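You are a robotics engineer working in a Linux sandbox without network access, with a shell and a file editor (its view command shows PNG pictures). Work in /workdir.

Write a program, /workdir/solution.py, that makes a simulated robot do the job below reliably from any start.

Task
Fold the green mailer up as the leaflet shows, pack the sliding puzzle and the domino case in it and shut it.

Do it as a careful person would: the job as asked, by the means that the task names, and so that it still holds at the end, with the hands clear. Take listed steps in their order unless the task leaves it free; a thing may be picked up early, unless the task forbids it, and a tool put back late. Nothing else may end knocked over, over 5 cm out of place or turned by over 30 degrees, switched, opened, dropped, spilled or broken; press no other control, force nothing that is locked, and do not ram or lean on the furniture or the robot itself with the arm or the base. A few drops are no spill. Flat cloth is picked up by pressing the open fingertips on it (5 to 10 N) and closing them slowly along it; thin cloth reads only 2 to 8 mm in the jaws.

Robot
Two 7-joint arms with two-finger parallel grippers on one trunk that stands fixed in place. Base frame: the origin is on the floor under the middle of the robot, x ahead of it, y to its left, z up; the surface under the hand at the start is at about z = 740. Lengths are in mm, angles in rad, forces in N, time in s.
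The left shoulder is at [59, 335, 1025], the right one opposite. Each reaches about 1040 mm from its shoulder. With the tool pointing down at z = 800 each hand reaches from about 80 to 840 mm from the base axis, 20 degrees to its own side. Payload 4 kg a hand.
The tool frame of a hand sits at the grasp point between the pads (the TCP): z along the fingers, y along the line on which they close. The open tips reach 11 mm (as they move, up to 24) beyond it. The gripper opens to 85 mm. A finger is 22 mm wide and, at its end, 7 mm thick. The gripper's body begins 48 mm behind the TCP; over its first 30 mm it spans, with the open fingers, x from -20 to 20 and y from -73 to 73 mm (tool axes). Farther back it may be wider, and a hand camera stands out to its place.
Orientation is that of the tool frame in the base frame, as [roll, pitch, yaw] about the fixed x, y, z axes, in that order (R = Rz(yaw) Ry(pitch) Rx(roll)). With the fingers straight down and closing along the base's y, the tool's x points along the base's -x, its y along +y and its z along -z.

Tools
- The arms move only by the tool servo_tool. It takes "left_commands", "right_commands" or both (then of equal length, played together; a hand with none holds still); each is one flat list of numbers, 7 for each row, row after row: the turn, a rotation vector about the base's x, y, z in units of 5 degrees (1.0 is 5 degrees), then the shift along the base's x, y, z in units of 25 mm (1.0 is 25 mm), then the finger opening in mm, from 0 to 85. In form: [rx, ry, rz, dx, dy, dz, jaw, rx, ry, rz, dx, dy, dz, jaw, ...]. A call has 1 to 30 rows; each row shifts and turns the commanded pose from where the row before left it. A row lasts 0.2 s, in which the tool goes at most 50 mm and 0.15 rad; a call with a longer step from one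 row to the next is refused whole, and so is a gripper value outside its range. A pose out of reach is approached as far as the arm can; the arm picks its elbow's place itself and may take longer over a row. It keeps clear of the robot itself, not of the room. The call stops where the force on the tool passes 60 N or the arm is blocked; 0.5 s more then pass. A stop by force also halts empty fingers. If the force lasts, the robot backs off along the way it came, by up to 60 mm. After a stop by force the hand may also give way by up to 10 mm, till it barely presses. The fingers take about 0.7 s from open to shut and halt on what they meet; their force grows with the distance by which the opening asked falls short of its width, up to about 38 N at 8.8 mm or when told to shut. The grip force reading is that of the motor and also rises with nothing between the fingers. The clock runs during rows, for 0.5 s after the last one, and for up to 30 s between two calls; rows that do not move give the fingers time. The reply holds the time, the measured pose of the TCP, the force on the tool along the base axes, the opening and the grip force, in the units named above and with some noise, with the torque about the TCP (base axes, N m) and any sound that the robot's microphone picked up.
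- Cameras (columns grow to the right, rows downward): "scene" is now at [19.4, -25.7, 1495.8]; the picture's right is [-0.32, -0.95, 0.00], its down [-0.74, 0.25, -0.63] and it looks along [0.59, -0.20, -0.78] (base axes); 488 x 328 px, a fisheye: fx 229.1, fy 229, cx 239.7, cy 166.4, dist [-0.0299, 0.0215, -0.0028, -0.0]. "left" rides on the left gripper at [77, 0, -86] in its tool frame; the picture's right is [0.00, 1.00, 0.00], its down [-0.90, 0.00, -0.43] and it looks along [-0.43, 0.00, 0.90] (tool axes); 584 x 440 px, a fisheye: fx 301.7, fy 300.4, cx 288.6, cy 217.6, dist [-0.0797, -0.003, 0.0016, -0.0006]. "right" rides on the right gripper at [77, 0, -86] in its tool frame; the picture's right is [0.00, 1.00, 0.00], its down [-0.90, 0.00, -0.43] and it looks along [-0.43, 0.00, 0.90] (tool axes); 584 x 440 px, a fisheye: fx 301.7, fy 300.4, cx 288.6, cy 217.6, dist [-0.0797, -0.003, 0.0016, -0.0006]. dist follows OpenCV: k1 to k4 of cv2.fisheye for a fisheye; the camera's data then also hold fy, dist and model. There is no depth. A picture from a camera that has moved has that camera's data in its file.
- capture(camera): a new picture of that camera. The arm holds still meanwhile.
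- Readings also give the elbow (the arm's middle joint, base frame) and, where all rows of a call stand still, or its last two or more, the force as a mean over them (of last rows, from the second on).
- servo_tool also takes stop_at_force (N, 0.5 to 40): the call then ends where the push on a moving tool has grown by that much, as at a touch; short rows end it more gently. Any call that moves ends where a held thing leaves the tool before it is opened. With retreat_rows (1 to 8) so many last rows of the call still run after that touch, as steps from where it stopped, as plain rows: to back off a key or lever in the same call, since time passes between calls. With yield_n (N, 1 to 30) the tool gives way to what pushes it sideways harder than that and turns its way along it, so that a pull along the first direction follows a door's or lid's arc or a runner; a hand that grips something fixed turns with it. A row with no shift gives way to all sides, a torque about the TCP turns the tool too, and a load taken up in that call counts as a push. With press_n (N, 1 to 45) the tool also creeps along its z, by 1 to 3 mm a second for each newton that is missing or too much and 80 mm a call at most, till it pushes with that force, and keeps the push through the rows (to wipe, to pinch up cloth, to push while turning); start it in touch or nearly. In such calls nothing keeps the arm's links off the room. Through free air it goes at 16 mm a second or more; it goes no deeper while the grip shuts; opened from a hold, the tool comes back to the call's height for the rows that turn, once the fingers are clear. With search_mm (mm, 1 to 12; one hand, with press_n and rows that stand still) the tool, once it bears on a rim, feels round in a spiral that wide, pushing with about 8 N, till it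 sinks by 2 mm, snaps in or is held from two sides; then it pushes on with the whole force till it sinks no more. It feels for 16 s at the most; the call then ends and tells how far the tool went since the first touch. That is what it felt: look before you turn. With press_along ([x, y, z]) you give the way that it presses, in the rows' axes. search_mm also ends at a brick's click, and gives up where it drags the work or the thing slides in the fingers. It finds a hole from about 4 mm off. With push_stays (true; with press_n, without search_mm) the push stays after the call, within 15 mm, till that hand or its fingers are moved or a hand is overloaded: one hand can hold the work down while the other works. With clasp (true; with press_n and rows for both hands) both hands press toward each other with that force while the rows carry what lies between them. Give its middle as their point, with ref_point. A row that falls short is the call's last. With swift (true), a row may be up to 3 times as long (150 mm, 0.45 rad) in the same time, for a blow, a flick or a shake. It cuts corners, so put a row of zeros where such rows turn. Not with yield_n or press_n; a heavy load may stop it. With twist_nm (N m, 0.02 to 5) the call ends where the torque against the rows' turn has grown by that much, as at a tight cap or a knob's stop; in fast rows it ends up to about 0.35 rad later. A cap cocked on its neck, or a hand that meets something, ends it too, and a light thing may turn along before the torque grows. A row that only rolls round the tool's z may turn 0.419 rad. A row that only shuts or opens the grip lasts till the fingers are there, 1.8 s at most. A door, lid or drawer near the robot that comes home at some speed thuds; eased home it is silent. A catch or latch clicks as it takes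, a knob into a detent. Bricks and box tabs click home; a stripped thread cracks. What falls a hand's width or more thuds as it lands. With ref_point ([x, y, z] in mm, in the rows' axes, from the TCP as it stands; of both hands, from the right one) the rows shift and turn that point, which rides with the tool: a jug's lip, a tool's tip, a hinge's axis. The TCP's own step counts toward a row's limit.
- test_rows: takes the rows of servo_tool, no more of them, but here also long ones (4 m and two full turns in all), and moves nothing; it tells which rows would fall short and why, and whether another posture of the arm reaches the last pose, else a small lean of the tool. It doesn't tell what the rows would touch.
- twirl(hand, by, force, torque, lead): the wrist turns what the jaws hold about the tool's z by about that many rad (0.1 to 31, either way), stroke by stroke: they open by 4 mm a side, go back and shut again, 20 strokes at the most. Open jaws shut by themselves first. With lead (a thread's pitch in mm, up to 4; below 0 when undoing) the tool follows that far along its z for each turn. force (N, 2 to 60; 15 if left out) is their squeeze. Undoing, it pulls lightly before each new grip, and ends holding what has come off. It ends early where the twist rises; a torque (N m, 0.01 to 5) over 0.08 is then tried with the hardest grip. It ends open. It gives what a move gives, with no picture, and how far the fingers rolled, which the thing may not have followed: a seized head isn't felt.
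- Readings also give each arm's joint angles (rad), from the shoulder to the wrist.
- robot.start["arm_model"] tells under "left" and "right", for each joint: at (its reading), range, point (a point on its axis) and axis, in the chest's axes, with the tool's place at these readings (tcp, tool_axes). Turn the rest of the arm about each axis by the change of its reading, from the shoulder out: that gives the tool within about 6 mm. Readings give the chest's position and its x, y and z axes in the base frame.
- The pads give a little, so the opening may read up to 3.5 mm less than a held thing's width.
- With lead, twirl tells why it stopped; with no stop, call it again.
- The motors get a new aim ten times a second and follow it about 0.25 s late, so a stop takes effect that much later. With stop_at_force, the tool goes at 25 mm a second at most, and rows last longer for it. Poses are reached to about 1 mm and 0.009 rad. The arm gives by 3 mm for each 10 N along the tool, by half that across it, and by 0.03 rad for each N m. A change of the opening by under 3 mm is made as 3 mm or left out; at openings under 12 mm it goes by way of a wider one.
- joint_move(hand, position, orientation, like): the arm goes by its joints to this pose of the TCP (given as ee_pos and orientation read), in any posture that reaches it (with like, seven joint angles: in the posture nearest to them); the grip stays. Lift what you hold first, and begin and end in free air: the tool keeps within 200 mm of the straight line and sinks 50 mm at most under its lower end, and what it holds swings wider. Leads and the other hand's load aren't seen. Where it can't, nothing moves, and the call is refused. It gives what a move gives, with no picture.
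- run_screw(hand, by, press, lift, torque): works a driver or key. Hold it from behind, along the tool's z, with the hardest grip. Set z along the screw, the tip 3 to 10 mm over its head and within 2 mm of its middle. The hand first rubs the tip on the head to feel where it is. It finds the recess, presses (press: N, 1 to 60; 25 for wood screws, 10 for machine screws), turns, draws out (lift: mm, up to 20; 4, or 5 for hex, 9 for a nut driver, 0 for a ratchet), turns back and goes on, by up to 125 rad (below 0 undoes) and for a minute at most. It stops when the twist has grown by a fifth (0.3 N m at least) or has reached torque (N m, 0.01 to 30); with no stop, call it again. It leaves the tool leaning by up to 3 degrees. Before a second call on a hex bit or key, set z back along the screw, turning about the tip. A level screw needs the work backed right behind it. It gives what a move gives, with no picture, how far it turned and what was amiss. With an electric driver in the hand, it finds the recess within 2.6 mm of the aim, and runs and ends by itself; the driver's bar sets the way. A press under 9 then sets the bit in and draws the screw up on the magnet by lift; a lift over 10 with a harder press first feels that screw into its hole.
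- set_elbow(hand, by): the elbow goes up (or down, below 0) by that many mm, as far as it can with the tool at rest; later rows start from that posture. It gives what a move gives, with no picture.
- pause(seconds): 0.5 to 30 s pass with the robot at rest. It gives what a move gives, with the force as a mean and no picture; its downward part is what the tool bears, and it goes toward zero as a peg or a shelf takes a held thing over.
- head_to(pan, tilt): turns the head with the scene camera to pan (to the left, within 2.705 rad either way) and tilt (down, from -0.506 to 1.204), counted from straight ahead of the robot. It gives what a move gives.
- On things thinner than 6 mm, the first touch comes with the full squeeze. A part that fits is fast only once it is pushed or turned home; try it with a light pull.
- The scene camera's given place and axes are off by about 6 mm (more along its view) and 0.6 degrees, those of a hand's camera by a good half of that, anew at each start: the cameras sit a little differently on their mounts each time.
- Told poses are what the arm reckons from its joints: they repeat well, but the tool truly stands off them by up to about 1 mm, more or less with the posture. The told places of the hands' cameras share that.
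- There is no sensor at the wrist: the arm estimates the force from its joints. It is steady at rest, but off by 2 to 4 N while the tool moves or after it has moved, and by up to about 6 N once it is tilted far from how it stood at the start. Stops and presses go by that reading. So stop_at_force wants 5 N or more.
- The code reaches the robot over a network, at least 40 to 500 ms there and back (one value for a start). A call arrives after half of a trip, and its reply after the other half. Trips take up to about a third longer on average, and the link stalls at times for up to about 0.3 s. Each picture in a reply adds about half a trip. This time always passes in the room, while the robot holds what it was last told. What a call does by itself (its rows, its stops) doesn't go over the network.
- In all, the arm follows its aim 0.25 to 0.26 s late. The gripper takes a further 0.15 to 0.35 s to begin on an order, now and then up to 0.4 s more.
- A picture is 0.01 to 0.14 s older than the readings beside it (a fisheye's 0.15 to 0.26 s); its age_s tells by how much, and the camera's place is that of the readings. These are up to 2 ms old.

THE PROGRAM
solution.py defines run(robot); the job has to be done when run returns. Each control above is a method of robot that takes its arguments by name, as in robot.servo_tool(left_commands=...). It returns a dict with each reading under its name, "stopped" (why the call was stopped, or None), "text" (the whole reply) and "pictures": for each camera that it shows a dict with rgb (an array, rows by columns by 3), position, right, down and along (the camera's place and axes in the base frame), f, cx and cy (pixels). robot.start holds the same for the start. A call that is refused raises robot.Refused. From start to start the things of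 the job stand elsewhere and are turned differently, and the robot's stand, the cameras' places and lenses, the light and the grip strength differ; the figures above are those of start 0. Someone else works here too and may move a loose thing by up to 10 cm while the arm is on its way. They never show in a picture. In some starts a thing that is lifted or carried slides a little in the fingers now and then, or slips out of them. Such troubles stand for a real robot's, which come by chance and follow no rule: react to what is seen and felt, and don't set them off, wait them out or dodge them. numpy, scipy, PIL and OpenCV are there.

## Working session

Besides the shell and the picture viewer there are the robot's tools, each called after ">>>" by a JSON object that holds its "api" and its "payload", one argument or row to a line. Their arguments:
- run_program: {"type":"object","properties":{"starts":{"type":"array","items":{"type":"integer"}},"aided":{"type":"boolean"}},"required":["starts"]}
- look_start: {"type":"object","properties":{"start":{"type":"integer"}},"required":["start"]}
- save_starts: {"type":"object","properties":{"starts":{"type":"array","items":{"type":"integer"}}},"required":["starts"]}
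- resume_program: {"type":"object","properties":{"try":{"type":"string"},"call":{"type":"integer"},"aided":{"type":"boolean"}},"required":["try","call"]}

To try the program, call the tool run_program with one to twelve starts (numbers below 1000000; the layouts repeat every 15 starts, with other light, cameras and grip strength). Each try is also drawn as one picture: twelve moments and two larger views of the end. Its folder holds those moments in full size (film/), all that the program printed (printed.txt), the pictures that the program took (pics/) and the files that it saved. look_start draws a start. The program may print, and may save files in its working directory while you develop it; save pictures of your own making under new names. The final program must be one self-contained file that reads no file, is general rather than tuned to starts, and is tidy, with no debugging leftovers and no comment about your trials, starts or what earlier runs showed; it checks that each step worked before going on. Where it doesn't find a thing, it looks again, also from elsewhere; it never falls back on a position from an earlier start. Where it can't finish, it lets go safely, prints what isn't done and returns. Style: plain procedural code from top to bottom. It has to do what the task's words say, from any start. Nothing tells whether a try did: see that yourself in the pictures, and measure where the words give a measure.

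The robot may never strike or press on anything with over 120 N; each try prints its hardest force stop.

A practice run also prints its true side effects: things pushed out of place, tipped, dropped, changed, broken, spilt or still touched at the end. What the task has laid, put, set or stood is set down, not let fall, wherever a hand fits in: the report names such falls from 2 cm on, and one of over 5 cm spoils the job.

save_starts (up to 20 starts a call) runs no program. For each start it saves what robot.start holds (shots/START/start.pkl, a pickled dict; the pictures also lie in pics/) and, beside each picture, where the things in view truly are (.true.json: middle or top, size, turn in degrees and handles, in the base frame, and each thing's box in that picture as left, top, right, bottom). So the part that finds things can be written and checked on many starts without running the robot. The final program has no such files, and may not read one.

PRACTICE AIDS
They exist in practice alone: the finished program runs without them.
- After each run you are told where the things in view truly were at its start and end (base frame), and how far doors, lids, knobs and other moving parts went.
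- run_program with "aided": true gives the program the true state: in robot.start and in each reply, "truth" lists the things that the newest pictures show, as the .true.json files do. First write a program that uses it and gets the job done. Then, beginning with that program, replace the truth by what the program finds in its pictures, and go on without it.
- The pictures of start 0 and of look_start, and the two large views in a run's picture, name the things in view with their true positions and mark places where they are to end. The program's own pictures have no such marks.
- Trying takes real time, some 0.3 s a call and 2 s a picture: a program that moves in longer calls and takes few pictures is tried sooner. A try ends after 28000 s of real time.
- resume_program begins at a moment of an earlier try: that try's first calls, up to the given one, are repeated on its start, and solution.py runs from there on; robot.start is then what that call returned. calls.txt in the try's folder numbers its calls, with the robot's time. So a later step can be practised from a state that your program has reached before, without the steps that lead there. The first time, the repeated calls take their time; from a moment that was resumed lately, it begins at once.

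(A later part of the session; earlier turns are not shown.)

```bash
cd /workdir && sed -n 1,480p solution.py
```

```text
"""Fold the green mailer, pack the sliding puzzle and the domino case in it, and shut it.

Box frame: u points to the mailer's right, v to its back (the lid side), z up from the table; lengths are in
mm and angles in degrees. A hand's pose is [fingertip x, y, z, spin, lean x, lean y, jaw] in the base frame.
"""
import re
from contextlib import suppress
from types import SimpleNamespace

import cv2
import numpy as np
from scipy.spatial.transform import Rotation

TABLE = 740.0
HANDS = ("left", "right")
SIDE = {"left": -1, "right": 1}
OTHER = {"left": "right", "right": "left"}
CARD = 2.6                      # thickness of the card
ITEMS = {"sliding puzzle": (56, 56), "domino case": (42, 84)}      # width and length
ITEM_HEIGHT = 18
DOWN = np.diag([-1.0, 1.0, -1.0])

S = SimpleNamespace()           # what the program knows about the robot and the work


class Trouble(Exception):
    """A step could not be done."""


def sin(a):
    return np.sin(np.radians(a))


def cos(a):
    return np.cos(np.radians(a))


def about_z(a):
    return np.array([[cos(a), -sin(a), 0], [sin(a), cos(a), 0], [0, 0, 1]])


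def wrap(a, period=360):
    return (a + period / 2) % period - period / 2


def between(keys, a):
    """Interpolate the rows of a table by their first column."""
    keys = np.array(keys, float)
    return [np.interp(a, keys[:, 0], column) for column in keys.T[1:]]


# ---------------------------------------------------------------- the mailer's cut

def mirrored(outline):
    return [(-u, v) for u, v in outline][::-1]


def cut_pattern():
    """Each panel's parent, a point on its crease, the crease's direction and its outline in the flat blank."""
    halves = {
        "base": (None, 0, 1, [(88.2, -54.6), (88.2, 54.6)]),
        "front wall": ("base", -54.6, -1, [(3, -106.5), (8, -110.5), (10, -116.5), (85, -116.5), (85, -54.6)]),
        "back wall": ("base", 54.6, 1, [(85, 54.6), (85, 118.3)]),
        "lid": ("back wall", 118.3, 1, [(77, 118.3), (77, 223)]),
        "tuck": ("lid", 223, 1, [(71.5, 223), (71.5, 261), (66, 274), (53, 280)])}
    flaps = {
        "front ear": ("front wall", [(85, -114.5), (112, -113), (135, -99), (135, -60), (132, -57), (85, -57)]),
        "back ear": ("back wall", [(85, 57), (132, 57), (135, 60), (135, 99), (112, 113), (85, 115)]),
        "outer wall": ("base", [(88.2, -55.3), (151.4, -55.3), (151.4, 55.3), (88.2, 55.3)]),
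        "wall top": ("{} outer wall", [(151.4, -52), (158, -52), (158, 52), (151.4, 52)]),
        "inner wall": ("{} wall top", [(158, -52), (220, -48), (220, 48), (158, 52)]),
        "wing": ("lid", [(77, 120), (92, 123), (107, 133), (120, 148), (131, 165), (131, 198), (77, 216)])}
    panels = {name: (parent, (0, v, 0), (way, 0, 0), half + mirrored(half))
              for name, (parent, v, way, half) in halves.items()}
    for side, s in SIDE.items():
        for name, (parent, outline) in flaps.items():
            panels[f"{side} {name}"] = (parent.format(side), (s * outline[0][0], 0, 0), (0, -s, 0),
                                        outline if s > 0 else mirrored(outline))
    return panels


PANELS = cut_pattern()
CREASES = list(PANELS)[1:]


def folded(angles):
    """For each panel, the turn and shift that take its flat coordinates into the box frame."""
    places = {"base": (np.eye(3), np.array([0, 0, CARD / 2]))}
    for name in CREASES:
        parent, point, axis, _ = PANELS[name]
        turn, shift = places[parent]
        fold = cv2.Rodrigues(np.radians(angles.get(name, 0)) * np.array(axis, float))[0]
        places[name] = (turn @ fold, shift + turn @ (point - fold @ point))
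    return places


def on_panel(name, angles, u, v, out=0.0):
    """Box-frame point at a panel's flat coordinates, so far out from the middle of the card."""
    turn, shift = folded(angles)[name]
    return turn @ [u, v, -out] + shift


def to_base(points):
    return np.asarray(points, float) @ about_z(S.yaw).T + S.origin


def to_box(points):
    return (np.asarray(points, float) - S.origin) @ about_z(S.yaw)


# ---------------------------------------------------------------- moving the hands

def tip_length(jaw):
    """How far the fingertips stand out beyond the TCP at this opening."""
    return np.sqrt(57.5 ** 2 - (37 - (85.4 - jaw) / 2) ** 2) - 33.2


def axes(pose):
    return Rotation.from_rotvec([-pose[5], pose[4], 0], degrees=True).as_matrix() @ about_z(pose[3] - 180) @ DOWN


def tcp(pose):
    return pose[:3] - axes(pose)[:, 2] * tip_length(pose[6])


def pose_of(point, frame, jaw, spin):
    """The pose with the TCP at point and these tool axes; of the equal spins, the one nearest to spin."""
    up = -frame[:, 2]
    lean = up[:2] / max(np.hypot(*up[:2]), 1e-9) * np.degrees(np.arccos(np.clip(up[2], -1, 1)))
    x = Rotation.from_rotvec([lean[1], -lean[0], 0], degrees=True).apply(frame[:, 0])
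    spin += wrap(np.degrees(np.arctan2(x[1], x[0])) - spin)
    return np.r_[point + frame[:, 2] * tip_length(jaw), spin, lean, jaw]


def opening(hand):
    return float(np.clip(S.reply[f"{hand}_opening"], 0, 85))


def force(hand):
    return np.array(S.reply[f"{hand}_ft_force"])


def measured(hand, jaw=None):
    frame = Rotation.from_euler("xyz", S.reply[f"{hand}_orientation"]).as_matrix()
    return pose_of(np.array(S.reply[f"{hand}_ee_pos"]), frame, opening(hand) if jaw is None else jaw, S.aim[hand][3])


def at(u, v, z, camera, toward=0, lean=0, jaw=0):
    """A pose in the box frame: the side its camera is on, and the side toward which the hand leans how far.

    Sides are 0 for right, 90 for back, 180 for left and 270 for front.
    """
    return np.r_[to_base([u, v, z]), camera + S.yaw, lean * cos(toward + S.yaw), lean * sin(toward + S.yaw), jaw]


def touch(name, angles, u, v, camera, toward, lean):
    """The pose in which the shut fingertips rest on the outer face of a panel, at its flat coordinates."""
    pose = at(*on_panel(name, angles, u, v, CARD / 2), camera, toward, lean)
    outward, frame = -about_z(S.yaw) @ folded(angles)[name][0][:, 2], axes(pose)
    for half_width, axis in ((11, frame[:, 0]), (5, frame[:, 1])):
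        pose[:3] += half_width * np.clip(outward @ axis / 0.3, -1, 1) * axis
    return pose


def shifted(pose, shift):
    return pose + np.r_[shift, 0, 0, 0, 0]


def above(pose, height):
    return shifted(pose, [0, 0, height])


def behind(pose, distance):
    return shifted(pose, -axes(pose)[:, 2] * distance)


def with_jaw(pose, jaw):
    return np.r_[pose[:6], jaw]


def overreach(hand, pose):
    """The level shift that brings a pose's wrist within easy reach of the shoulder."""
    arm = pose[:3] - 333 * axes(pose)[:, 2] - [59, -335 * SIDE[hand], 1025]
    return np.r_[arm[:2] * min(0, np.sqrt(715 ** 2 - arm[2] ** 2) / np.hypot(*arm[:2]) - 1), 0]


def within_reach(hand, pose):
    return shifted(pose, overreach(hand, pose))


def call(control, **arguments):
    reply = getattr(S.robot, control)(**arguments)
    if "left_ee_pos" in reply:
        S.reply = reply
    return reply


def rows_along(path):
    rows = []
    for a, b in zip(path, path[1:]):
        turn = Rotation.from_matrix(axes(b) @ axes(a).T).as_rotvec(degrees=True)
        rows += [*turn / 5, *(tcp(b) - tcp(a)) / 25, b[6]]
    return [float(number) for number in rows]


def steps_through(start, poses, step):
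    path = [start]
    for end in poses:
        start = path[-1]
        turn = np.radians(abs(end[3] - start[3]) + np.linalg.norm(end[4:6] - start[4:6]))
        length = np.linalg.norm(end[:3] - start[:3]) + 24 * turn + abs(tip_length(end[6]) - tip_length(start[6]))
        path += list(np.linspace(start, end, int(np.ceil(max(1, length / step, turn / 0.14))) + 1)[1:])
    return path


def move(hand, poses, step=45, carrying=False, **options):
    """Take a hand through the poses, step mm a row at most. Tells whether it got to the last one.

    It ends early where a carried thing slips out or a stop that was asked for sets in.
    """
    ahead = list(np.atleast_2d(poses))
    while ahead:
        path = steps_through(S.aim[hand], ahead, step)
        path, ahead = path[:31], path[31:]
        S.aim[hand] = path[-1]
        reply = call("servo_tool", **{f"{hand}_commands": rows_along(path)}, **options)
        stop = reply["stopped"] or ("out of reach" if "as far as the arm can" in reply["text"] else "")
        if not stop:
            continue
        row = re.search(r"row (\d+)", stop)
        row = min(max(int(row.group(1)), 1), len(path) - 1) if row else len(path) - 1
        S.aim[hand] = path[row]
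        S.aim[hand] = measured(hand, path[row][6])
        if "left the tool" in stop and not carrying:
            ahead = path[row + 1:] + ahead
        elif "left the tool" in stop or (options and reply["stopped"]):
            return False
        else:
            raise Trouble(f"the {hand} hand was stopped: {stop}")
    return True


def set_jaw(hand, jaw):
    """Open or shut the fingers with their tips staying where they are."""
    move(hand, [with_jaw(S.aim[hand], jaw)] * 4)


def wait(seconds):
    call("pause", seconds=seconds)


def sweep(hand, pose_at, start, end, step=20):
    """Follow a flap from one angle to another."""
    move(hand, [pose_at(a) for a in np.linspace(start, end, int(abs(end - start) / 12) + 2)[1:]], step)


def bear_down(hand, push, unloaded, sink=99):
    """Press straight down until the force has grown by push over the unloaded reading, or the hand sinks that far."""
    height = measured(hand)[2]
    for _ in range(14):
        error = force(hand) - unloaded - [0, 0, push]
        if error[2] > -2.5 or height - measured(hand)[2] > sink:
            return
        move(hand, shifted(S.aim[hand], np.clip(error / [1.7, 1.7, 1.6], -5, 5)), 3)


def press_on(hand, pose, push):
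    """Come down on a surface that the fingers touch in this pose, and keep pressing on it."""
    move(hand, above(pose, 20))
    move(hand, above(pose, 5), 6)
    unloaded = force(hand)
    move(hand, above(pose, -4), 4)
    bear_down(hand, push, unloaded, sink=6)
    if force(hand)[2] - unloaded[2] < push / 2:
        raise Trouble(f"the {hand} hand met nothing to press on")


def hold_flat(hand, pose, push):
    """Hold down a panel that lies on the table, with the fingertips at this pose's place."""
    frame = axes(pose)
    press_on(hand, above(pose, CARD + 11 * abs(frame[2, 0]) + (5 + pose[6] / 2) * abs(frame[2, 1])), push)


def lift_off(hand, height):
    """Take the load off a pressing hand without dragging it, then raise it."""
    move(hand, above(np.r_[measured(hand)[:3], S.aim[hand][3:]], 6), 5)
    move(hand, above(S.aim[hand], height))


def swing(hand, pose, joints=None):
    """Go to a pose in free air by the joints, into the given posture or the usual one. Tells whether it could."""
    joints = joints or [-0.2, 0.55, -0.85, 1.45, 0.4, 1.3, float(2.5 + SIDE[hand] * np.radians(pose[3] - 180))]
    try:
        call("joint_move", hand=hand, position=tcp(pose).tolist(), like=joints,
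             orientation=Rotation.from_matrix(axes(pose)).as_euler("xyz").tolist())
    except S.robot.Refused:
        return False
    S.aim[hand] = pose
    return True


def settle_arm(hand):
    """Bring an arm, with its hand upright, back to the usual posture: leaning work can leave the wrist flipped."""
    s, pose = SIDE[hand], above(S.aim[hand], max(0, TABLE + 240 - S.aim[hand][2]))
    spins = sorted((180 - s * turn for turn in (0, 90, 180, 270)), key=lambda spin: abs(spin - pose[3]))
    for shift in ([0, 0, 0], [90, -60 * s, 60], [-60, -120 * s, 60]):
        if any(swing(hand, np.r_[pose[:3] + shift, spin, 0, 0, pose[6]]) for spin in spins):
            return


def park(hand, camera=270, toward=0, lean=0, joints=None):
    """Raise a hand and stand it ready beside the mailer, with the arm in the given posture or the usual one."""
    pose = S.aim[hand]
    goal = within_reach(hand, at(SIDE[hand] * 300, 10, 240, camera, toward, lean, pose[6]))
    aside = within_reach(hand, np.r_[goal[:3], pose[3], pose[4:6] / 2, pose[6]])
    move(hand, [above(pose, max(0, TABLE + 150 - pose[2])), aside])
    if not swing(hand, goal, joints):
        settle_arm(hand)
        move(hand, goal)
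        swing(hand, goal, joints)


# How a hand is parked for leaning work: its camera's side, the side and angle of its lean, and the posture from
# which the arm gets through that work clear of its joint limits and of the trunk.
FROM_FRONT = (270, 290, 20, [-0.2, 1.1, -1.6, 1.2, 1.3, 1.5, 2.5])
FROM_SIDE = {"left": (270, 180, 10, [-0.1, 0.6, 0.5, 1.3, -0.4, 1.4, -2.6]),
             "right": (270, 0, 30, [-0.6, 1.0, -1.6, 1.7, 0.7, 1.1, 2.1])}
BEHIND_LID = (320, 170, 30, [-1.6, 0.9, -1.6, 1.6, 0.4, 1.4, 1.8])
AT_FLAP_END = (388, 208, 40, [-1.4, 0.7, -0.9, 1.5, -0.2, 1.2, 1.8])


# ---------------------------------------------------------------- seeing the mailer

def project(shot, points, mount=None):
    """Pixels of base-frame points; mount is the shift and turn by which the camera sits off its told place."""
    mount = S.mount[shot.name] if mount is None else mount
    d = ((points - shot.position) @ shot.axes.T - mount[:3]) @ cv2.Rodrigues(np.radians(mount[3:]))[0]
    r = np.hypot(d[..., 0], d[..., 1]) + 1e-9
    t = np.arctan2(r, d[..., 2])
    bent = t * np.polyval([*shot.dist[::-1], 1], t * t)
    return shot.centre + shot.focal * d[..., :2] * (bent / r)[..., None]


def sample(image, pixels):
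    """The image's values at the given pixels; zero outside it."""
    flat = pixels.reshape(-1, 2).astype(np.float32)
    grid = np.resize(flat, (len(flat) // 1000 + 1, 1000, 2))
    values = cv2.remap(image, grid, None, cv2.INTER_LINEAR).reshape(-1, *image.shape[2:])
    return values[:len(flat)].reshape(*pixels.shape[:-1], *image.shape[2:])


def as_shot(name, picture):
    """A picture with its camera's data, and maps of the green and of the black hands, which may hide some of it."""
    rgb = cv2.GaussianBlur(np.asarray(picture["rgb"], np.float32), (0, 0), 0.7)
    excess = rgb[..., 1] - (rgb[..., 0] + rgb[..., 2]) / 2
    green = (excess > 0.15 * rgb[..., 1] + 1.5) & (rgb[..., 1] > 1.08 * rgb[..., 0]) & (rgb[..., 1] > rgb[..., 2])
    green = cv2.morphologyEx(green.astype(np.uint8), cv2.MORPH_CLOSE, np.ones((5, 5))) > 0
    hidden = ~green & (rgb.mean(axis=-1) < 0.28 * np.percentile(rgb.mean(axis=-1), 90))
    return SimpleNamespace(
        name=name, rgb=rgb, excess=excess, green=green.astype(np.float32), hidden=hidden.astype(np.float32),
        position=np.array(picture["position"]), axes=np.array([picture["right"], picture["down"], picture["along"]]),
        focal=np.array([picture["f"], picture["fy"]]), centre=np.array([picture["cx"], picture["cy"]]),
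        dist=list(picture["dist"]))


def rim_points():
    """Points along every panel's outline: the panel, the flat coordinates, and the outline's direction there."""
    rows = []
    for index, (_, _, _, outline) in enumerate(PANELS.values()):
        corners = np.array(outline, float)
        for a, b in zip(corners, np.roll(corners, -1, axis=0)):
            length = np.linalg.norm(b - a)
            count = max(1, round(length / 4))
            rows += [(index, *(a + (b - a) * k / count), *(b - a) / length, k == 0) for k in range(count)]
    rows = np.array(rows)
    flat = np.zeros(len(rows))
    return rows[:, 0].astype(int), np.c_[rows[:, 1:3], flat], np.c_[rows[:, 3:5], flat], rows[:, 5] > 0


RIM_PANEL, RIM_POINT, RIM_WAY, RIM_CORNER = rim_points()
UNKNOWNS = ["x", "y", "yaw"] + CREASES + [(hand, k) for hand in HANDS for k in range(6)]


def known_state():
    return np.array([*S.origin[:2], S.yaw, *(S.angles[name] for name in CREASES), *S.mount["left"], *S.mount["right"]])


def keep_state(state):
    S.origin, S.yaw = np.array([*state[:2], TABLE]), float(state[2])
    S.angles = dict(zip(CREASES, map(float, state[3:])))
    S.mount.update(left=state[-12:-6], right=state[-6:])


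def rim_pixels(shot, state, along=0.0):
    """Where the outline of each panel's nearer face falls in a picture."""
    places = folded(dict(zip(CREASES, state[3:]))).values()
    turns = about_z(state[2]) @ np.array([turn for turn, _ in places])
    shifts = np.array([shift for _, shift in places]) @ about_z(state[2]).T + [*state[:2], TABLE]
    facing = np.sign(np.sum((shot.position - shifts) * turns[:, :, 2], axis=1))
    shifts += turns[:, :, 2] * facing[:, None] * CARD / 2
    points = np.einsum("nij,nj->ni", turns[RIM_PANEL], RIM_POINT + along * RIM_WAY) + shifts[RIM_PANEL]
    return project(shot, points, {"left": state[-12:-6], "right": state[-6:]}.get(shot.name))


def silhouette(shot, pixels):
    mask = np.zeros(shot.green.shape, np.uint8)
    for index in range(len(PANELS)):
        cv2.fillPoly(mask, [np.round(pixels[RIM_PANEL == index] * 16).astype(np.int32)], 1, shift=4)
    return mask.astype(np.float32)


def match_edges(shot, state, reach):
    """Pair the model's silhouette with green edges: the points, their normals, the edges, and the share found."""
    pixels = rim_pixels(shot, state)
    way = rim_pixels(shot, state, 1.0) - pixels
    normal = way[:, ::-1] * [1, -1] / (np.linalg.norm(way, axis=1, keepdims=True) + 1e-9)
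    mask = silhouette(shot, pixels)
    fall = sample(mask, pixels - 2.5 * normal) - sample(mask, pixels + 2.5 * normal)
    normal *= np.sign(fall)[:, None]
    in_view = np.all((pixels > 8) & (pixels < np.array(mask.shape[::-1]) - 8), axis=1)
    clear = sample(mask, pixels + 6 * normal) < 0.1
    covered = (sample(shot.hidden, pixels - 4 * normal) > 0.5) & (sample(shot.hidden, pixels + 4 * normal) > 0.5)
    chosen = np.flatnonzero((np.abs(fall) > 0.9) & in_view & clear & ~covered & ~RIM_CORNER)
    pixels, normal = pixels[chosen], normal[chosen]
    steps = np.arange(-reach - 3, reach + 3.1, 0.5)
    lines = pixels[:, None] + steps[None, :, None] * normal[:, None]
    green, excess = sample(shot.green, lines), sample(shot.excess, lines)
    drop = np.maximum(excess[:, 4:-8] - excess[:, 8:-4], 0) * ((green[:, :-12] > 0.7) & (green[:, 12:] < 0.3))
    steps = steps[6:-6]
    peak = steps[np.argmax(drop / (1 + (steps / reach) ** 2), axis=1)]
    weight = drop ** 2 * (np.abs(steps - peak[:, None]) <= 2)
    found = weight.sum(axis=1) > 0
    offset = weight[found] @ steps / weight[found].sum(axis=1)
    edges = pixels[found] + offset[:, None] * normal[found]
    return chosen[found], normal[found], edges, np.sum(np.abs(offset) < 2.5) / max(len(chosen), 40)


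def fit(shots, state, spread, widest=24):
    """Adjust the unknowns named in spread, each held to its present value that loosely, to the green edges."""
    free = [UNKNOWNS.index(name) for name in spread]
    prior, stiffness = state[free], 1 / np.array(list(spread.values()), float) ** 2
    state = state.copy()
    for reach in np.minimum([24, 24, 16, 16, 10, 10, 6, 6, 4, 4], widest):
        matrix, pull, shares = np.diag(stiffness), stiffness * (prior - state[free]), []
        for shot in shots:
            points, normal, edges, share = match_edges(shot, state, reach)
            pixels = rim_pixels(shot, state)[points]
            miss = np.sum((edges - pixels) * normal, axis=1)
            slopes = np.array([np.sum((rim_pixels(shot, state + 0.1 * np.eye(len(state))[k])[points] - pixels)
                                      * normal, axis=1) / 0.1 for k in free])
            weight = 1 / (1 + (3 * miss / reach) ** 2) ** 2 / reach
            matrix += (slopes * weight) @ slopes.T
            pull += (slopes * weight) @ miss
            shares.append(share)
        state[free] += np.linalg.solve(matrix, pull)
    return state, min(shares)


def overlap(shot, state):
    """How well the model covers the green of a picture and nothing else."""
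    return np.sum(silhouette(shot, rim_pixels(shot, state)) * (shot.green + shot.hidden / 2 - 0.5))


def search_place(shot, state, reach, turn):
    """The place and yaw, within the given ranges, at which the model lies best on the green."""
    places = folded(dict(zip(CREASES, state[3:])))
    points = []
    for name, (_, _, _, outline) in PANELS.items():
        corners = np.c_[outline, np.zeros(len(outline))]
        points += [(0.85 * corners + 0.15 * corners.mean(axis=0)) @ places[name][0].T + places[name][1]]
    points = np.vstack(points)
    shifts = np.arange(-reach, reach + 1, 12)
    grid = np.array([(state[0] + dx, state[1] + dy, TABLE) for dx in shifts for dy in shifts])
    green, candidates = cv2.GaussianBlur(shot.green, (0, 0), 3), []
    for yaw in state[2] + np.arange(-turn, turn + 1, 6):
        cover = sample(green, project(shot, grid[:, None] + points @ about_z(yaw).T)).sum(axis=1)
        candidates += [np.r_[grid[k, :2], yaw, state[3:]] for k in np.argsort(-cover)[:4]]
    return max(candidates, key=lambda candidate: overlap(shot, candidate))
```

```bash
cd /workdir && sed -n 480,900p solution.py
```

```text
def search_angles(shot, state, ranges):
    """Try each named crease through its range and keep the angle that covers the green best."""
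    for name, (low, high) in ranges.items():
        k = UNKNOWNS.index(name)
        trials = [np.r_[state[:k], angle, state[k + 1:]] for angle in np.arange(low, high + 1, 5)]
        state = max([state] + trials, key=lambda trial: overlap(shot, trial) - 3 * abs(trial[k] - state[k]))
    return state


# ---------------------------------------------------------------- seeing the table and the things to pack

def plan_view(shot, x, y, yaw, reach, height, scale):
    """The picture as it lies on a level plane around x, y; columns run along yaw, scale mm a pixel."""
    steps = np.arange(-reach, reach + 1, scale)
    grid = np.stack([*np.meshgrid(steps, steps), np.zeros((len(steps), len(steps)))], axis=-1)
    return sample(shot.rgb, project(shot, grid @ about_z(yaw).T + [x, y, TABLE + height])) + 8


def table_edge(shot):
    """The x of the table's near edge, where the grey top gives way to the redder floor; None if it doesn't show."""
    colour = np.log(plan_view(shot, 470, shot.position[1], 0, 200, 0, 1))[:, 50:-50]
    bare = (colour[..., 1] - (colour[..., 0] + colour[..., 2]) / 2 < 0.12) & (colour.max(axis=-1) > np.log(24))
    redness = colour[..., 0] - colour[..., 2]
    drop = cv2.blur(redness, (8, 1))[:, :-10] - cv2.blur(redness, (8, 1))[:, 10:]
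    usable = cv2.erode(bare.astype(np.uint8), np.ones((3, 23)))[:, 5:-5] > 0
    score = np.sum(np.clip(drop, -0.25, 0.25) * usable, axis=0) / np.maximum(usable.sum(axis=0), 60)
    return 324.5 + np.argmax(score) if score.max() > 0.1 else None


def item_print(name, scale):
    """What an item's top looks like: how blue for the puzzle, how dark for the domino case."""
    x, y = np.meshgrid(*(np.arange(-size // 2 + 2, size // 2 - 1) for size in ITEMS[name]))
    if name == "sliding puzzle":
        yellow = (np.round(x / 15.5) + np.round(y / 15.5)) % 2
        pattern = np.where(np.maximum(abs(x), abs(y)) > 23, 1, -yellow)
    else:
        pips = [(-10, -31), (10, -31), (-10, -11), (10, -11), (-10, 11), (0, 21), (10, 31)]
        pattern = sum(np.hypot(x - a, y - b) < 3 for a, b in pips) + 0.7 * (y == 0) * (abs(x) < 17)
    return cv2.GaussianBlur(pattern.astype(np.float32), (0, 0), 1.2)[::scale, ::scale]


def item_match(view, name, scale):
    """How well an item's print matches a plan view at best, and how many mm from the view's middle."""
    if name == "sliding puzzle":
        feature = (view[..., 2] - view[..., 0]) / (view[..., 2] + view[..., 0])
    else:
        grey = view.mean(axis=-1)
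        feature = 1 - grey / cv2.morphologyEx(grey, cv2.MORPH_CLOSE, np.ones((10 // scale | 1,) * 2))
    pattern = item_print(name, scale)
    contrast = cv2.matchTemplate(feature, pattern, cv2.TM_CCOEFF) / (pattern.var() * pattern.size)
    score = cv2.matchTemplate(feature, pattern, cv2.TM_CCOEFF_NORMED) * (contrast > 0.08)
    _, best, _, place = cv2.minMaxLoc(score)
    return best, (np.array(place) - (np.array(score.shape[::-1]) - 1) / 2) * scale


def find_item(shot, name, x, y, reach, height):
    """An item's x, y and the yaw of its width, if it lies near x, y with its top at that height."""
    period = 90 if name == "sliding puzzle" else 360
    best, yaw = 0, 0
    for turns, reach, scale in ((np.arange(0, period, 7.5), reach + 50, 2), (np.arange(-6, 7), 56, 1)):
        matches = [(*item_match(plan_view(shot, x, y, yaw + turn, reach, height, scale), name, scale), yaw + turn)
                   for turn in turns]
        best, shift, yaw = max(matches, key=lambda match: match[0])
        x, y = [x, y] + about_z(yaw)[:2, :2] @ shift
    return np.array([x, y, yaw]) if best > 0.62 else None


# ---------------------------------------------------------------- looking about

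def take(camera):
    return as_shot(camera, call("capture", camera=camera)["pictures"][camera])


def look(hand, ranges):
    """Fit the mailer's place, and the creases within their ranges, to a new picture. Tells whether it matched."""
    shot = take(hand)
    spread = {"x": 10, "y": 10, "yaw": 5, **{name: 3 for name in CREASES if S.angles[name]}}
    spread.update(dict.fromkeys(ranges, 12))
    starts = (known_state(), search_angles(shot, known_state(), ranges))
    fits = [fit([shot], start, spread, widest) for start in starts for widest in (8, 24)]
    if max(share for _, share in fits) < 0.75:
        fits.append(fit([shot], search_angles(shot, search_place(shot, starts[1], 144, 48), ranges), spread))
    state, share = max(fits, key=lambda found: overlap(shot, found[0]) + 1500 * found[1])
    if share > 0.55:
        keep_state(state)
    return share > 0.55


def inspect(hand, ranges=None):
    """Look at the mailer from where a free hand is, and if need be from higher up and from aside."""
    pose = S.aim[hand]
    for shift in ([0, 0, 0], [0, 0, 70], [-50, -60 * SIDE[hand], 90]):
        if any(shift):
            move(hand, within_reach(hand, shifted(pose, shift)))
        if look(hand, ranges or {}):
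            return
    raise Trouble("the mailer can't be made out")


def hover(hand, x, y, height, spin):
    """Bring a hand upright and open over a place, or as near to it as it reaches."""
    move(hand, within_reach(hand, np.array([x, y, TABLE + height, spin, 0, 0, 85])))


def find_blank():
    """Find the flat blank, and from several views of it how the hand cameras sit on their mounts."""
    for y in (170, 20, 320, 170):
        hover("right", 500, -350, 260, 180)
        hover("left", 570, y, 270, 180)
        shot = take("left")
        start = np.r_[570, y, -90, np.zeros(len(UNKNOWNS) - 3)]
        spread = {"x": 20, "y": 20, "yaw": 10}
        state, share = fit([shot], search_place(shot, start, 240, 180), spread)
        if share < 0.5:
            continue
        keep_state(state)
        x, y, _ = to_base([0, 50, 0])
        shots = []
        for height, spin in ((230, 180), (150, 270), (230, 360)):
            hover("left", x, y, height, spin)
            shots.append(take("left"))
        hover("left", 480, 480, 260, 215)
        for height, spin in ((230, 180), (200, 0), (130, -90)):
            hover("right", x, min(y - 60, 60), height, spin)
            shots.append(take("right"))
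        spread.update({(hand, k): 3.5 if k < 3 else 0.35 for hand in HANDS for k in range(6)})
        state, share = fit(shots, state, spread)
        if share > 0.6:
            keep_state(state)
            return shots
    raise Trouble("the flat mailer wasn't found")


def search_item(name, places):
    """Look for an item from above the given places, and then from all round them."""
    x, y = places[0]
    for x, y in [*places, (x + 120, y), (x - 80, y - 130), (x - 80, y + 130), (620, -170), (620, -330), (620, 0)]:
        hover("right", x, y, 250, 180)
        found = find_item(take("right"), name, x, y, 280, ITEM_HEIGHT + 3)
        if found is not None:
            return found
    raise Trouble(f"the {name} wasn't found")


def survey():
    """Find the blank, the table's edge and the items, and choose where along the edge to fold."""
    hover("right", 500, -350, 260, 180)
    for hand in HANDS:
        settle_arm(hand)
    edges = [edge for edge in map(table_edge, find_blank()) if edge is not None]
    if len(edges) < 3:
        raise Trouble("the table's edge wasn't found")
    S.edge = np.median(edges)
    S.items = {name: search_item(name, [(640, -170)]) for name in ITEMS}
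    swept = np.vstack([RIM_POINT @ about_z(yaw).T + [S.edge + x, 0, 0] for x, yaw in ((72, -65), (25, -90))])
    for S.work_y in range(200, 251, 10):
        if all(np.hypot(swept[:, 0] - x, swept[:, 1] + S.work_y - y).min() > 75 for x, y, _ in S.items.values()):
            break
    hover("right", 480, -250, 260, 180)


# ---------------------------------------------------------------- sliding the blank to the table's edge

def drag(shift):
    """Slide the blank under a pressing finger; it lags a little behind."""
    pose = np.r_[to_base([0, -10, 0]), 215, 0, 0, 0]
    move("left", above(pose, 60))
    hold_flat("left", pose, 12)
    move("left", shifted(S.aim["left"], shift * (1.12 + 5 / np.linalg.norm(shift))), 4)
    lift_off("left", 60)
    S.origin = S.origin + shift


def swivel(turn, pivot):
    """Turn the blank by pushing the edge of its left side flap round the point where it pivots."""
    way, centre = np.sign(turn), to_base(pivot)
    start = to_base([-195, 71 * way, -0.5]) - centre
    path = []
    for angle in np.linspace(0, turn + 2.3 * way, 12):
        point = centre + about_z(angle) @ start
        path.append(np.r_[point, 450 + S.yaw + angle, np.clip((420 - point[0]) / 10, 0, 12), 0, 0])
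    move("left", [above(path[0], 100), above(path[0], 10)])
    move("left", path[0], 4)
    move("left", path[1:], 8)
    move("left", above(path[-1], 60))
    S.origin, S.yaw = centre + about_z(turn) @ (S.origin - centre), S.yaw + turn


def view_from_above(ranges=None):
    move("left", within_reach("left", np.r_[to_base([0, -10, 170]), max(270 + S.yaw, 180), 0, 0, 0]))
    inspect("left", ranges)


def slide_to_edge(tolerance):
    """Lay the blank aslant with its front wall over the table's edge, where a finger gets under it."""
    goal, yaw, pivot = np.array([S.edge + 72, S.work_y, TABLE]), -65, [60, 55, 0]
    for _ in range(12):
        if abs(wrap(yaw - S.yaw)) > 0.8 * tolerance:
            shift = goal + about_z(yaw) @ pivot - to_base(pivot)
            shift[0] = min(shift[0] + 20, 0)
            if np.linalg.norm(shift) > 40:
                drag(shift)
            else:
                swivel(np.clip(wrap(yaw - S.yaw), -40, 65), pivot)
        elif np.linalg.norm(goal - S.origin) > tolerance:
            drag(goal - S.origin)
        else:
            return
        view_from_above()
    raise Trouble("the blank doesn't slide into place")


# ---------------------------------------------------------------- the front and back walls

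def start_back_crease():
    """Hold the back wall down and swing the front of the blank up, so that the lid stands off the table after."""
    def under(v, z, u=-35):
        return at(u, v, z, 270, 280, 50)

    def arc(a):
        r, u = between([(0, 160, -35), (60, 150, -20), (90, 145, -20)], a)
        return under(54.6 - r * cos(a) - 8 * sin(a), r * sin(a) - 8 * cos(a), u)

    view_from_above()
    for _ in range(3):
        slide_to_edge(5)
        park("right", *FROM_FRONT)
        holding = at(0, 90, 0, 450, 90, 17, 85)
        move("left", above(holding, 150))
        hold_flat("left", holding, 20)
        move("right", [under(-150, 100), under(-145, -25), under(-110, -25), arc(0)])
        sweep("right", arc, 0, 92)
        sweep("right", arc, 92, 20, 25)
        move("right", [under(-150, 60), at(120, -130, 140, 270, 290, 20)])
        lift_off("left", 150)
        move("left", [at(0, 0, 150, 450, jaw=85), at(0, 0, 70, 450, jaw=85)])
        move("left", at(0, 0, 2, 450, jaw=85), 8)
        move("left", at(0, 0, 170, 450, jaw=85))
        S.angles["back wall"] = 38
        inspect("left", {"back wall": (0, 60)})
        if S.angles["back wall"] > 28:
            return
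    raise Trouble("the lid doesn't stay up from the table")


def fold_back_wall():
    """Hold the base down and push the back wall far past upright, since the card springs back."""
    keys = [(35, 120, 325, 165, 78), (45, 95, 315, 160, 78), (55, 88, 305, 158, 78), (75, 56, 290, 158, 72),
            (90, 52, 280, 158, 65), (115, 50, 260, 160, 55), (150, 50, 245, 165, 45)]

    def push(a):
        r, *stance = between(keys, a)
        return touch("back wall", {"back wall": a}, -66, 54.6 + r, *stance)

    for dwell in (15, 30, 30):
        park("left", *BEHIND_LID)
        park("right", *FROM_FRONT)
        move("left", [at(-150, 170, 120, 320, 170, 76), at(-150, 170, 44, 320, 170, 76)])
        holding = at(0, -40, 0, 270, 270, 54, 85)
        move("right", [at(120, -50, 110, 270, 280, 40, 85), above(holding, 50)])
        hold_flat("right", holding, 20)
        move("left", at(-68, 160, 44, 320, 165, 76), 20)
        sweep("left", push, 35, 156)
        wait(dwell)
        sweep("left", push, 156, 70)
        move("left", behind(S.aim["left"], 100))
        lift_off("right", 0)
        move("right", [at(0, -70, 50, 270, 270, 54, 85), at(200, -70, 140, 270, 290, 20)])
        move("left", [above(S.aim["left"], 100), at(-160, 0, 170, 270)])
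        S.angles.update({"back wall": 84, "left back ear": -10, "right back ear": -10})
        view_from_above({"back wall": (35, 100)})
        if S.angles["back wall"] > 75:
            return
    raise Trouble("the back wall doesn't stay up")


def fold_front_wall():
    """Hold the base down and push the front wall from below, likewise far past upright."""
    keys = [(-20, -35, 54, 285, 50), (20, -35, 48, 285, 50), (60, -20, 45, 300, 55), (100, 12, 45, 320, 55),
            (170, 18, 47, 330, 50)]

    def push(a):
        u, r, *stance = between(keys, a)
        return touch("front wall", {"front wall": a}, u, -54.6 - r, 270, *stance)

    for dwell in (15, 30, 30):
        slide_to_edge(12)
        park("right", *FROM_FRONT)
        holding = at(-28, 14, 0, 270, 270, 4, 85)
        move("left", above(holding, 120))
        hold_flat("left", holding, 25)
        move("right", [at(120, -140, 120, 270, 285, 30), at(-35, -145, 50, 270, 285, 50),
                       at(-35, -145, -25, 270, 285, 50), push(-20)])
        sweep("right", push, -20, 165)
        wait(dwell)
        sweep("right", push, 165, 65)
        move("right", [behind(S.aim["right"], 50), at(200, -120, 140, 270, 300, 20)])
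        lift_off("left", 100)
        park("right", 0)
        S.angles.update({"front wall": 84, "left front ear": -10, "right front ear": -10})
        view_from_above({"front wall": (0, 100)})
        if S.angles["front wall"] > 72:
            return
    raise Trouble("the front wall doesn't stay up")


# ---------------------------------------------------------------- holding the mailer by its front wall

def grip_pose(hand, jaw=0, v=-54.6):
    s = SIDE[hand]
    return at(22 * s, v, 30, 270 - 270 * s, 90 - 90 * s, 18, jaw)


def holds_card(hand):
    return 1.2 < opening(hand) < 6


def release(hand):
    move(hand, [with_jaw(above(S.aim[hand], 2), 40)] * 3)
    move(hand, above(S.aim[hand], 170))


def hold(hand):
    """Pinch the front wall with this hand, unless it does so already, and stand the other one aside."""
    if holds_card(hand):
        return
    park(hand, 270 - 270 * SIDE[hand])
    if holds_card(OTHER[hand]):
        release(OTHER[hand])
    park(OTHER[hand])
    for _ in range(3):
        move(hand, above(grip_pose(hand, 50, -105), 150))
        inspect(hand)
        move(hand, above(grip_pose(hand, 50, -60), 60))
        move(hand, grip_pose(hand, 50, -60), 20)
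        move(hand, [grip_pose(hand, 20, -57), *[grip_pose(hand)] * 4], 5)
        if holds_card(hand):
            S.angles["front wall"] = 90
            return
        release(hand)
    raise Trouble("the front wall can't be gripped")


def view_from_side():
    move("left", at(-170, -30, 170, 270))
    inspect("left")


def carry(x, y):
    """Slide the mailer to x, y with the right hand, square to the table's edge, and see where it is then."""
    hold("right")
    S.origin, S.yaw = np.array([x, y, TABLE]), -90.0
    if not move("right", grip_pose("right"), 10, carrying=True):
        S.origin[:2] += (S.aim["right"] - grip_pose("right"))[:2]
    view_from_side()
    if not holds_card("right") or not stands_at(x, y):
        park("left")
        release("right")


def stands_at(x, y):
    return np.hypot(*(S.origin[:2] - [x, y])) < 10 and abs(S.yaw + 90) < 4


def hold_at(hand, x, y):
    """Have the mailer stand at x, y and be held by this hand."""
    for _ in range(4):
        if not stands_at(x, y):
            carry(x, y)
        hold(hand)
        if stands_at(x, y):
            return
    raise Trouble("the mailer can't be moved into place")


# ---------------------------------------------------------------- the ears and the side walls

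def fold_ear(hand, name):
    s, end = SIDE[hand], 1 if "back" in name else -1

    def push(a):
        toward, lean = between([(0, 0, 55), (90, 0, 55), (170, -28 * end, 40)], a)
        return touch(name, {"back wall": 83, "front wall": 90, name: a}, 121 * s, 74 * end,
                     270, 90 - s * (90 - toward), lean)

    beside = shifted(push(-25), about_z(S.yaw) @ [0, 16 * end, 0])
    move(hand, [behind(beside, 70), beside, push(-25)])
    sweep(hand, push, -25, 164)
    wait(3)
    sweep(hand, push, 164, 65)
    move(hand, behind(S.aim[hand], 70))
    S.angles[name] = 92


def fold_ears(hand):
    """Turn both ears of this hand's side in, while the other hand holds the mailer."""
    s, ears = SIDE[hand], [f"{hand} front ear", f"{hand} back ear"]
    for _ in range(3):
        hold_at(OTHER[hand], S.edge + 25, S.work_y)
        park(hand, *FROM_SIDE[hand])
        move(hand, at(190 * s, -60, 150, 270, 90 - 90 * s, 45))
        fold_ear(hand, ears[0])
        move(hand, [at(190 * s, 20, 90, 270, 90 - 90 * s, 55), at(190 * s, 105, 80, 270, 90 - 90 * s, 55)])
        fold_ear(hand, ears[1])
        move(hand, at(170 * s, -30, 170, 270, 90 - 90 * s, 15, 85))
        inspect(hand, dict.fromkeys(ears, (-15, 95)))
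        if min(S.angles[name] for name in ears) > 45:
            S.angles.update(dict.fromkeys(ears, 92))
            return
    raise Trouble(f"the {hand} ears don't stay in")


def straighten_back_wall():
    """The side walls only roll in over the ears when the back wall stands about upright."""
    def push(a):
        return touch("back wall", {"back wall": a}, 70, 100.6, 270, 20, 58)

    park("right", *FROM_SIDE["right"])
    move("right", [at(190, 105, 100, 270, 0, 55), behind(push(55), 70), push(55)])
    sweep("right", push, 55, 100, 8)
```

```bash
cd /workdir && sed -n 1150,1352p solution.py
```

```text
            return place
        leave_box()
        S.items[name] = search_item(name, [(x, min(y, 0))])
    raise Trouble(f"the {name} doesn't get into the mailer")


def pack_puzzle():
    """Set the puzzle down in the mailer and push it to the right, short of where the lid's wing comes in."""
    def pusher(u):
        return at(u, v, 9, 270, 304, 14)

    u, v, _ = pack("sliding puzzle", 13)
    for _ in range(4):
        if u > 30:
            leave_box()
            return
        start = pusher(u - 28 - 24)
        move("right", [above(start, 90), above(start, 80), above(start, 20)], 25)
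        move("right", [start, pusher(33 - 28 - 14)], 4)
        move("right", [start, above(start, 90)], 20)
        u, v, _ = in_box("sliding puzzle") or (0, 0, 0)
    raise Trouble("the puzzle doesn't slide aside")


def pack_domino_case():
    pack("domino case", -35)
    leave_box()


# ---------------------------------------------------------------- the lid

def fold_wing(hand):
    """Crimp a wing against the upright lid between the open fingers."""
    s, name = SIDE[hand], f"{hand} wing"

    def crimp(u, v, jaw):
        return at(s * u, v + jaw / 2, 124, 270 - 90 * s, 90 - 90 * s, 75, jaw)

    keys = [(120, 82, 0), (118, 52, 0), (106, 30, 14), (88, 14, 58), (66, 11, 56), (48, 21, 39), (37, 36, 21.5),
            (34, 42, 15)]
    for dwell in (3, 15, 15):
        hold_at(OTHER[hand], max(575, S.edge + 70), 160)
        park(hand, 270 - 90 * s)
        path = [crimp(*key) for key in keys]
        move(hand, [above(behind(path[0], 60), 40), path[0]])
        move(hand, path[1:], 10)
        wait(dwell)
        move(hand, crimp(50, -8, 72), 15)
        move(hand, behind(S.aim[hand], 110))
        release(OTHER[hand])
        park(OTHER[hand])
        S.angles[name] = 94
        move(hand, [at(u * s, -30, 200, 270 - 90 * s, jaw=85) for u in (170, 70)])
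        inspect(hand, {name: (-15, 110)})
        if S.angles[name] > 87:
            return
    raise Trouble(f"the {name} doesn't stay folded")


def lid_point(name, lid, tuck, v, out=0.0):
    """The v and z of a point on the lid or its tuck flap."""
    return on_panel(name, {"back wall": 90, "lid": lid, "tuck": tuck}, 0, v, out)[1:]


def over_lid(v, z, lean, jaw):
    """A pose over the mailer's middle, the fingers closing from front to back, by the tip of the front one."""
    return at(0, v + jaw / 2 * cos(lean), z + jaw / 2 * sin(lean), 360, 270, lean, jaw)


def steady_mailer():
    """Hold the mailer down by the top of its right wall, with the camera facing the lid's side."""
    pose = at(86.5, -4, 65.8, 180, 0, 78, 60)
    pose = shifted(pose, 11 * axes(pose)[:, 0])
    move("right", above(behind(pose, 30), 40))
    press_on("right", pose, 14)


def bend_tuck():
    """Pinch the tuck flap and bend it forward. It has to keep some spring, which holds the lid shut."""
    def pinch(lid, tuck, jaw=0):
        return at(0, *lid_point("tuck", lid, tuck, 247), 360, 270, lid + tuck, jaw)

    for _ in range(3):
        lid, tuck = S.angles["lid"], S.angles["tuck"]
        move("left", [at(-150, 70, 290, 360, jaw=60), behind(pinch(lid, tuck, 60), 80), pinch(lid, tuck, 60)])
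        move("left", [pinch(lid, tuck, jaw) for jaw in (30, 10, 0, 0, 0, 0)])
        if holds_card("left"):
            sweep("left", lambda a: pinch(-25 * a / 118, a), tuck, 118, 15)
            wait(4)
            move("left", [pinch(-20, 95), pinch(-10, 72)], 15)
            S.angles.update(lid=-6, tuck=67)
        set_jaw("left", 40)
        move("left", behind(S.aim["left"], 60))
        if look("right", {"lid": (-20, 20), "tuck": (0, 90)}) and S.angles["tuck"] > 52:
            return
    raise Trouble("the tuck flap doesn't stay bent")


def shut_lid():
    """Bring the lid down with the back finger while the front one steers the tuck flap inside the front wall."""
    def on_lid(lid, from_edge, lean, jaw):
        v, z = lid_point("lid", lid, 0, 223 - from_edge, CARD / 2)
        return over_lid(v - jaw * cos(lean), z - jaw * sin(lean), lean, jaw)

    def on_both(lid, tuck):
        front = lid_point("tuck", lid, tuck, 261, CARD / 2)
        span = lid_point("lid", lid, tuck, 188, CARD / 2) - front
        return over_lid(*front, np.degrees(np.arctan2(span[1], span[0])), np.linalg.norm(span))

    for _ in range(3):
        move("left", [at(0, -40, 260, 360, 270, 45, 85), over_lid(15, 245, 0, 85), over_lid(15, 154, 0, 85)])
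        move("left", [on_lid(0, 16, 0, 85), on_lid(20, 20, 0, 85), on_lid(38, 28, -4, 85), on_lid(52, 35, -12, 85)], 12)
        for stretch in ([(52, 66), (52, 88), (52, 110)], [(59, 110)], [(67, 109)]):
            move("left", [on_both(*angles) for angles in stretch], 6)
        move("left", on_lid(70, 35, 20, 62), 6)
        move("left", over_lid(-82, 72, 5, 60), 8)
        move("left", over_lid(-84, 62, 0, 60), 3)
        move("left", above(S.aim["left"], 150))
        S.angles.update(lid=90, tuck=90)
        wait(3)
        if look("right", {"lid": (40, 90)}) and S.angles["lid"] > 80:
            lift_off("right", 20)
            move("right", behind(S.aim["right"], 60))
            return
    raise Trouble("the lid doesn't stay shut")


def close_mailer():
    park("right", 180)
    view_from_side()
    park("left", 360)
    steady_mailer()
    if S.angles["lid"] < 25 and S.angles["tuck"] < 52:
        bend_tuck()
    shut_lid()


# ---------------------------------------------------------------- the job

def begin(robot):
    S.robot, S.reply = robot, robot.start
    S.aim = dict.fromkeys(HANDS, np.array([0, 0, 0, 180.0]))
    S.aim = {hand: measured(hand) for hand in HANDS}
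    S.mount = {hand: np.zeros(6) for hand in HANDS}
    S.origin, S.yaw, S.angles = np.array([570, 150, TABLE]), -90.0, dict.fromkeys(CREASES, 0.0)


def clear_hands():
    for hand in HANDS:
        park(hand)


def let_go(hand):
    """Set down an item that the hand may hold, open the fingers and draw the hand back."""
    S.aim[hand] = measured(hand, S.aim[hand][6])
    if opening(hand) > max(S.aim[hand][6] + 4, 30):
        move(hand, above(S.aim[hand], TABLE - S.aim[hand][2]), 5, stop_at_force=8)
    set_jaw(hand, min(opening(hand) + 12, 85))
    try:
        move(hand, behind(S.aim[hand], 70), 20)
        move(hand, within_reach(hand, above(S.aim[hand], max(0, TABLE + 240 - S.aim[hand][2]))), 20)
    except Trouble:
        settle_arm(hand)


def attempt(step, arguments, creases):
    """Do a step. Where it fails, let go, look at the mailer and its creases afresh, and try twice more."""
    for tries in range(3):
        try:
            if tries:
                clear_hands()
                view_from_above(dict.fromkeys(creases, (0, 95)))
            step(*arguments)
            return True
        except (Trouble, S.robot.Refused) as trouble:
            print("Trouble:", trouble)
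            for hand in HANDS:
                with suppress(Trouble, S.robot.Refused):
                    let_go(hand)
    return False


STEPS = [
    ("find the mailer and the items", survey, [], []),
    ("start the back crease", start_back_crease, [], ["back wall"]),
    ("fold the back wall", fold_back_wall, [], ["back wall"]),
    ("fold the front wall", fold_front_wall, [], ["front wall"]),
    *((f"fold the {hand} ears", fold_ears, [hand], [f"{hand} front ear", f"{hand} back ear"]) for hand in HANDS),
    *((f"fold the {hand} side wall", fold_side_wall, [hand], side_wall(hand)) for hand in ("right", "left")),
    ("pack the sliding puzzle", pack_puzzle, [], []),
    ("pack the domino case", pack_domino_case, [], []),
    *((f"fold the {hand} wing", fold_wing, [hand], [f"{hand} wing"]) for hand in HANDS),
    ("shut the lid", close_mailer, [], ["lid", "tuck"]),
    ("clear the hands", clear_hands, [], [])]


def run(robot):
    begin(robot)
    for index, (_, *step) in enumerate(STEPS):
        if not attempt(*step):
            print("Not done:", ", ".join(what for what, *_ in STEPS[index:]))
            return
    print("The mailer is folded, packed and shut.")
```

```bash
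cd /workdir && cat lg.py; cat ov.py | head -40; sed -n 428,520p runs/056_start10050/calls.txt | cut -c1-260
```

```text
"""lg.py RUN from to [hand]: compact log"""
import sys,re,glob,pickle,numpy as np
exec(open('src/10_model.py').read()+open('src/20_move.py').read())
np.set_printoptions(precision=1,suppress=True,linewidth=200)
run,a,b=sys.argv[1],int(sys.argv[2]),int(sys.argv[3]); hs=sys.argv[4:] or HANDS
saved=pickle.load(open(f'runs/{run}/saved.pkl','rb'))
for blk in open(f'runs/{run}/log.txt').read().split('== ')[1:]:
    w=blk.split()
    if not w[0].isdigit() or not a<=int(w[0])<=b: continue
    n=int(w[0]); o=f"{n} {w[1][:5]} {'>'.join(w[2].split('>')[-2:])}"
    if 'left_ee_pos' in blk:
        R={k:eval(v) for k,v in re.findall(r'^(\w[\w ]*): ([-\[\d].*[\]\d])$',blk,re.M) if k.split('_')[0] in('t','left','right') and 'allow' not in k}
        S.reply=R; sv=saved[n]; S.origin=np.array(sv['origin'][1]); S.yaw=sv['yaw']; S.aim={h:np.array(q[1]) for h,q in sv['aim'].items()}
        o+=f" t={R['t']}"
        for h in hs:
            m=measured(h); o+=f" | {h[0]} {to_box(m[:3])} aim {to_box(S.aim[h][:3])} F {force(h)@about_z(S.yaw)} op {opening(h)}/{S.aim[h][6]:.0f}"
            if len(hs)==1: o+=f" j {np.round(R[h+'_joint angles'],1).tolist()} el {np.round(R[h+'_elbow']).tolist()}"
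    print(o,*[l[:90] for l in blk.split('\n') if l.startswith('!!')])
"""ov.py RUN call... : overlay of the truth model on the captures"""
from tv import *
def back(x):
    if isinstance(x,tuple) and len(x)==2 and x[0]=='A': return np.array(x[1])
    if isinstance(x,dict): return {k:back(v) for k,v in x.items()}
    return x
def load(run,c):
    n,p,T,seen,snap=pickle.load(open(glob.glob(f'runs/{run}/cap{int(c):03d}.pkl')[0],'rb'))
    for k,v in snap.items(): setattr(S,k,back(v))
    S.mount.setdefault('scene',np.zeros(6))
    est=known_state(); tr=est.copy(); m=T.get('green mailer')
    if m:
        tr[:3]=*m['centre'][:2],m['yaw']
        for i,nm in enumerate(CREASES):
            if nm in T: tr[3+i]=T[nm]['now']
    return as_shot(n,p),est,tr,T,seen
if __name__=='__main__':
    ims=[]
    for a in sys.argv[1:]:
        if 'start' in a: run=a; continue
        shot,est,tr,T,seen=load(run,a); im=overlay(shot,tr); sh=match_edges(shot,tr,4)[3]
        cv2.putText(im,f'{run[:3]}/{a} {sh:.2f}',(5,20),0,0.7,(0,255,255),2); ims.append(im)
    sheet(ims,min(3,len(ims)))
428 1083.4 s servo_tool
429 1085.4 s servo_tool
430 1087.3 s servo_tool
431 1088.8 s servo_tool
432 1090.4 s servo_tool
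433 1092.0 s servo_tool
434 1093.6 s servo_tool
435 1095.3 s servo_tool
436 1098.1 s servo_tool
437 1100.5 s servo_tool
438 1107.0 s joint_move
439 1109.1 s servo_tool
440 1113.0 s joint_move
441 1116.2 s servo_tool
442 1116.4 s capture
443 1119.2 s servo_tool
444 1119.4 s capture
445 1121.4 s servo_tool
446 1121.7 s capture
447 1124.5 s servo_tool
448 1126.1 s servo_tool
449 1127.0 s servo_tool
450 1128.6 s servo_tool
451 1130.2 s servo_tool
452 1131.2 s servo_tool
453 1133.5 s servo_tool
454 1134.6 s joint_move
455 1136.0 s servo_tool
456 1136.9 s joint_move
457 1139.6 s servo_tool
458 1139.9 s capture
459 1142.0 s servo_tool
460 1142.3 s capture
461 1144.3 s servo_tool
462 1144.6 s capture
463 1147.5 s servo_tool
464 1149.0 s servo_tool
465 1150.0 s servo_tool
466 1151.6 s servo_tool
467 1153.2 s servo_tool
468 1154.2 s servo_tool
```

```bash
cd /workdir && sed -n 385,440p runs/056_start10050/calls.txt | tr '\n' ';'; echo; ls runs/056_start10050/film; python3 - <<'E'
import cv2,numpy as np
d='runs/056_start10050/pics/'
ims=[]
for n in ['413_left','430_right','434_left','450_right','462_right','473_right']:
    im=cv2.imread(d+n+'.png'); cv2.putText(im,n,(5,20),0,0.7,(0,255,255),2); ims.append(im)
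cv2.imwrite('/tmp/s.png',np.vstack([np.hstack(ims[:3]),np.hstack(ims[3:])]))
E
```

```text
385 979.5 s servo_tool;386 984.8 s joint_move;387 987.5 s servo_tool;388 988.5 s servo_tool;389 989.9 s servo_tool;390 991.3 s servo_tool;391 992.5 s servo_tool;392 993.4 s servo_tool;393 996.2 s servo_tool;394 999.0 s servo_tool;395 1004.1 s servo_tool;396 1008.9 s pause;397 1010.8 s servo_tool;398 1012.4 s servo_tool;399 1013.7 s servo_tool;400 1014.0 s capture;401 1019.0 s servo_tool;402 1022.2 s servo_tool;403 1024.9 s servo_tool;404 1026.4 s servo_tool;405 1028.0 s servo_tool;406 1030.0 s servo_tool;407 1031.4 s servo_tool;408 1033.2 s servo_tool;409 1034.7 s servo_tool;410 1038.4 s pause;411 1038.7 s capture;412 1044.1 s servo_tool;413 1047.3 s servo_tool;414 1050.1 s servo_tool;415 1051.5 s servo_tool;416 1052.9 s servo_tool;417 1054.8 s servo_tool;418 1056.7 s servo_tool;419 1058.5 s servo_tool;420 1060.0 s servo_tool;421 1063.8 s pause;422 1064.1 s capture;423 1069.5 s servo_tool;424 1072.7 s servo_tool;425 1075.6 s servo_tool;426 1077.1 s servo_tool;427 1081.9 s servo_tool;428 1083.4 s servo_tool;429 1085.4 s servo_tool;430 1087.3 s servo_tool;431 1088.8 s servo_tool;432 1090.4 s servo_tool;433 1092.0 s servo_tool;434 1093.6 s servo_tool;435 1095.3 s servo_tool;436 1098.1 s servo_tool;437 1100.5 s servo_tool;438 1107.0 s joint_move;439 1109.1 s servo_tool;440 1113.0 s joint_move;
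00_0s.png
01_45s.png
02_74s.png
03_128s.png
04_188s.png
05_281s.png
06_363s.png
07_509s.png
08_698s.png
09_916s.png
10_1019s.png
11_1154s.png
```

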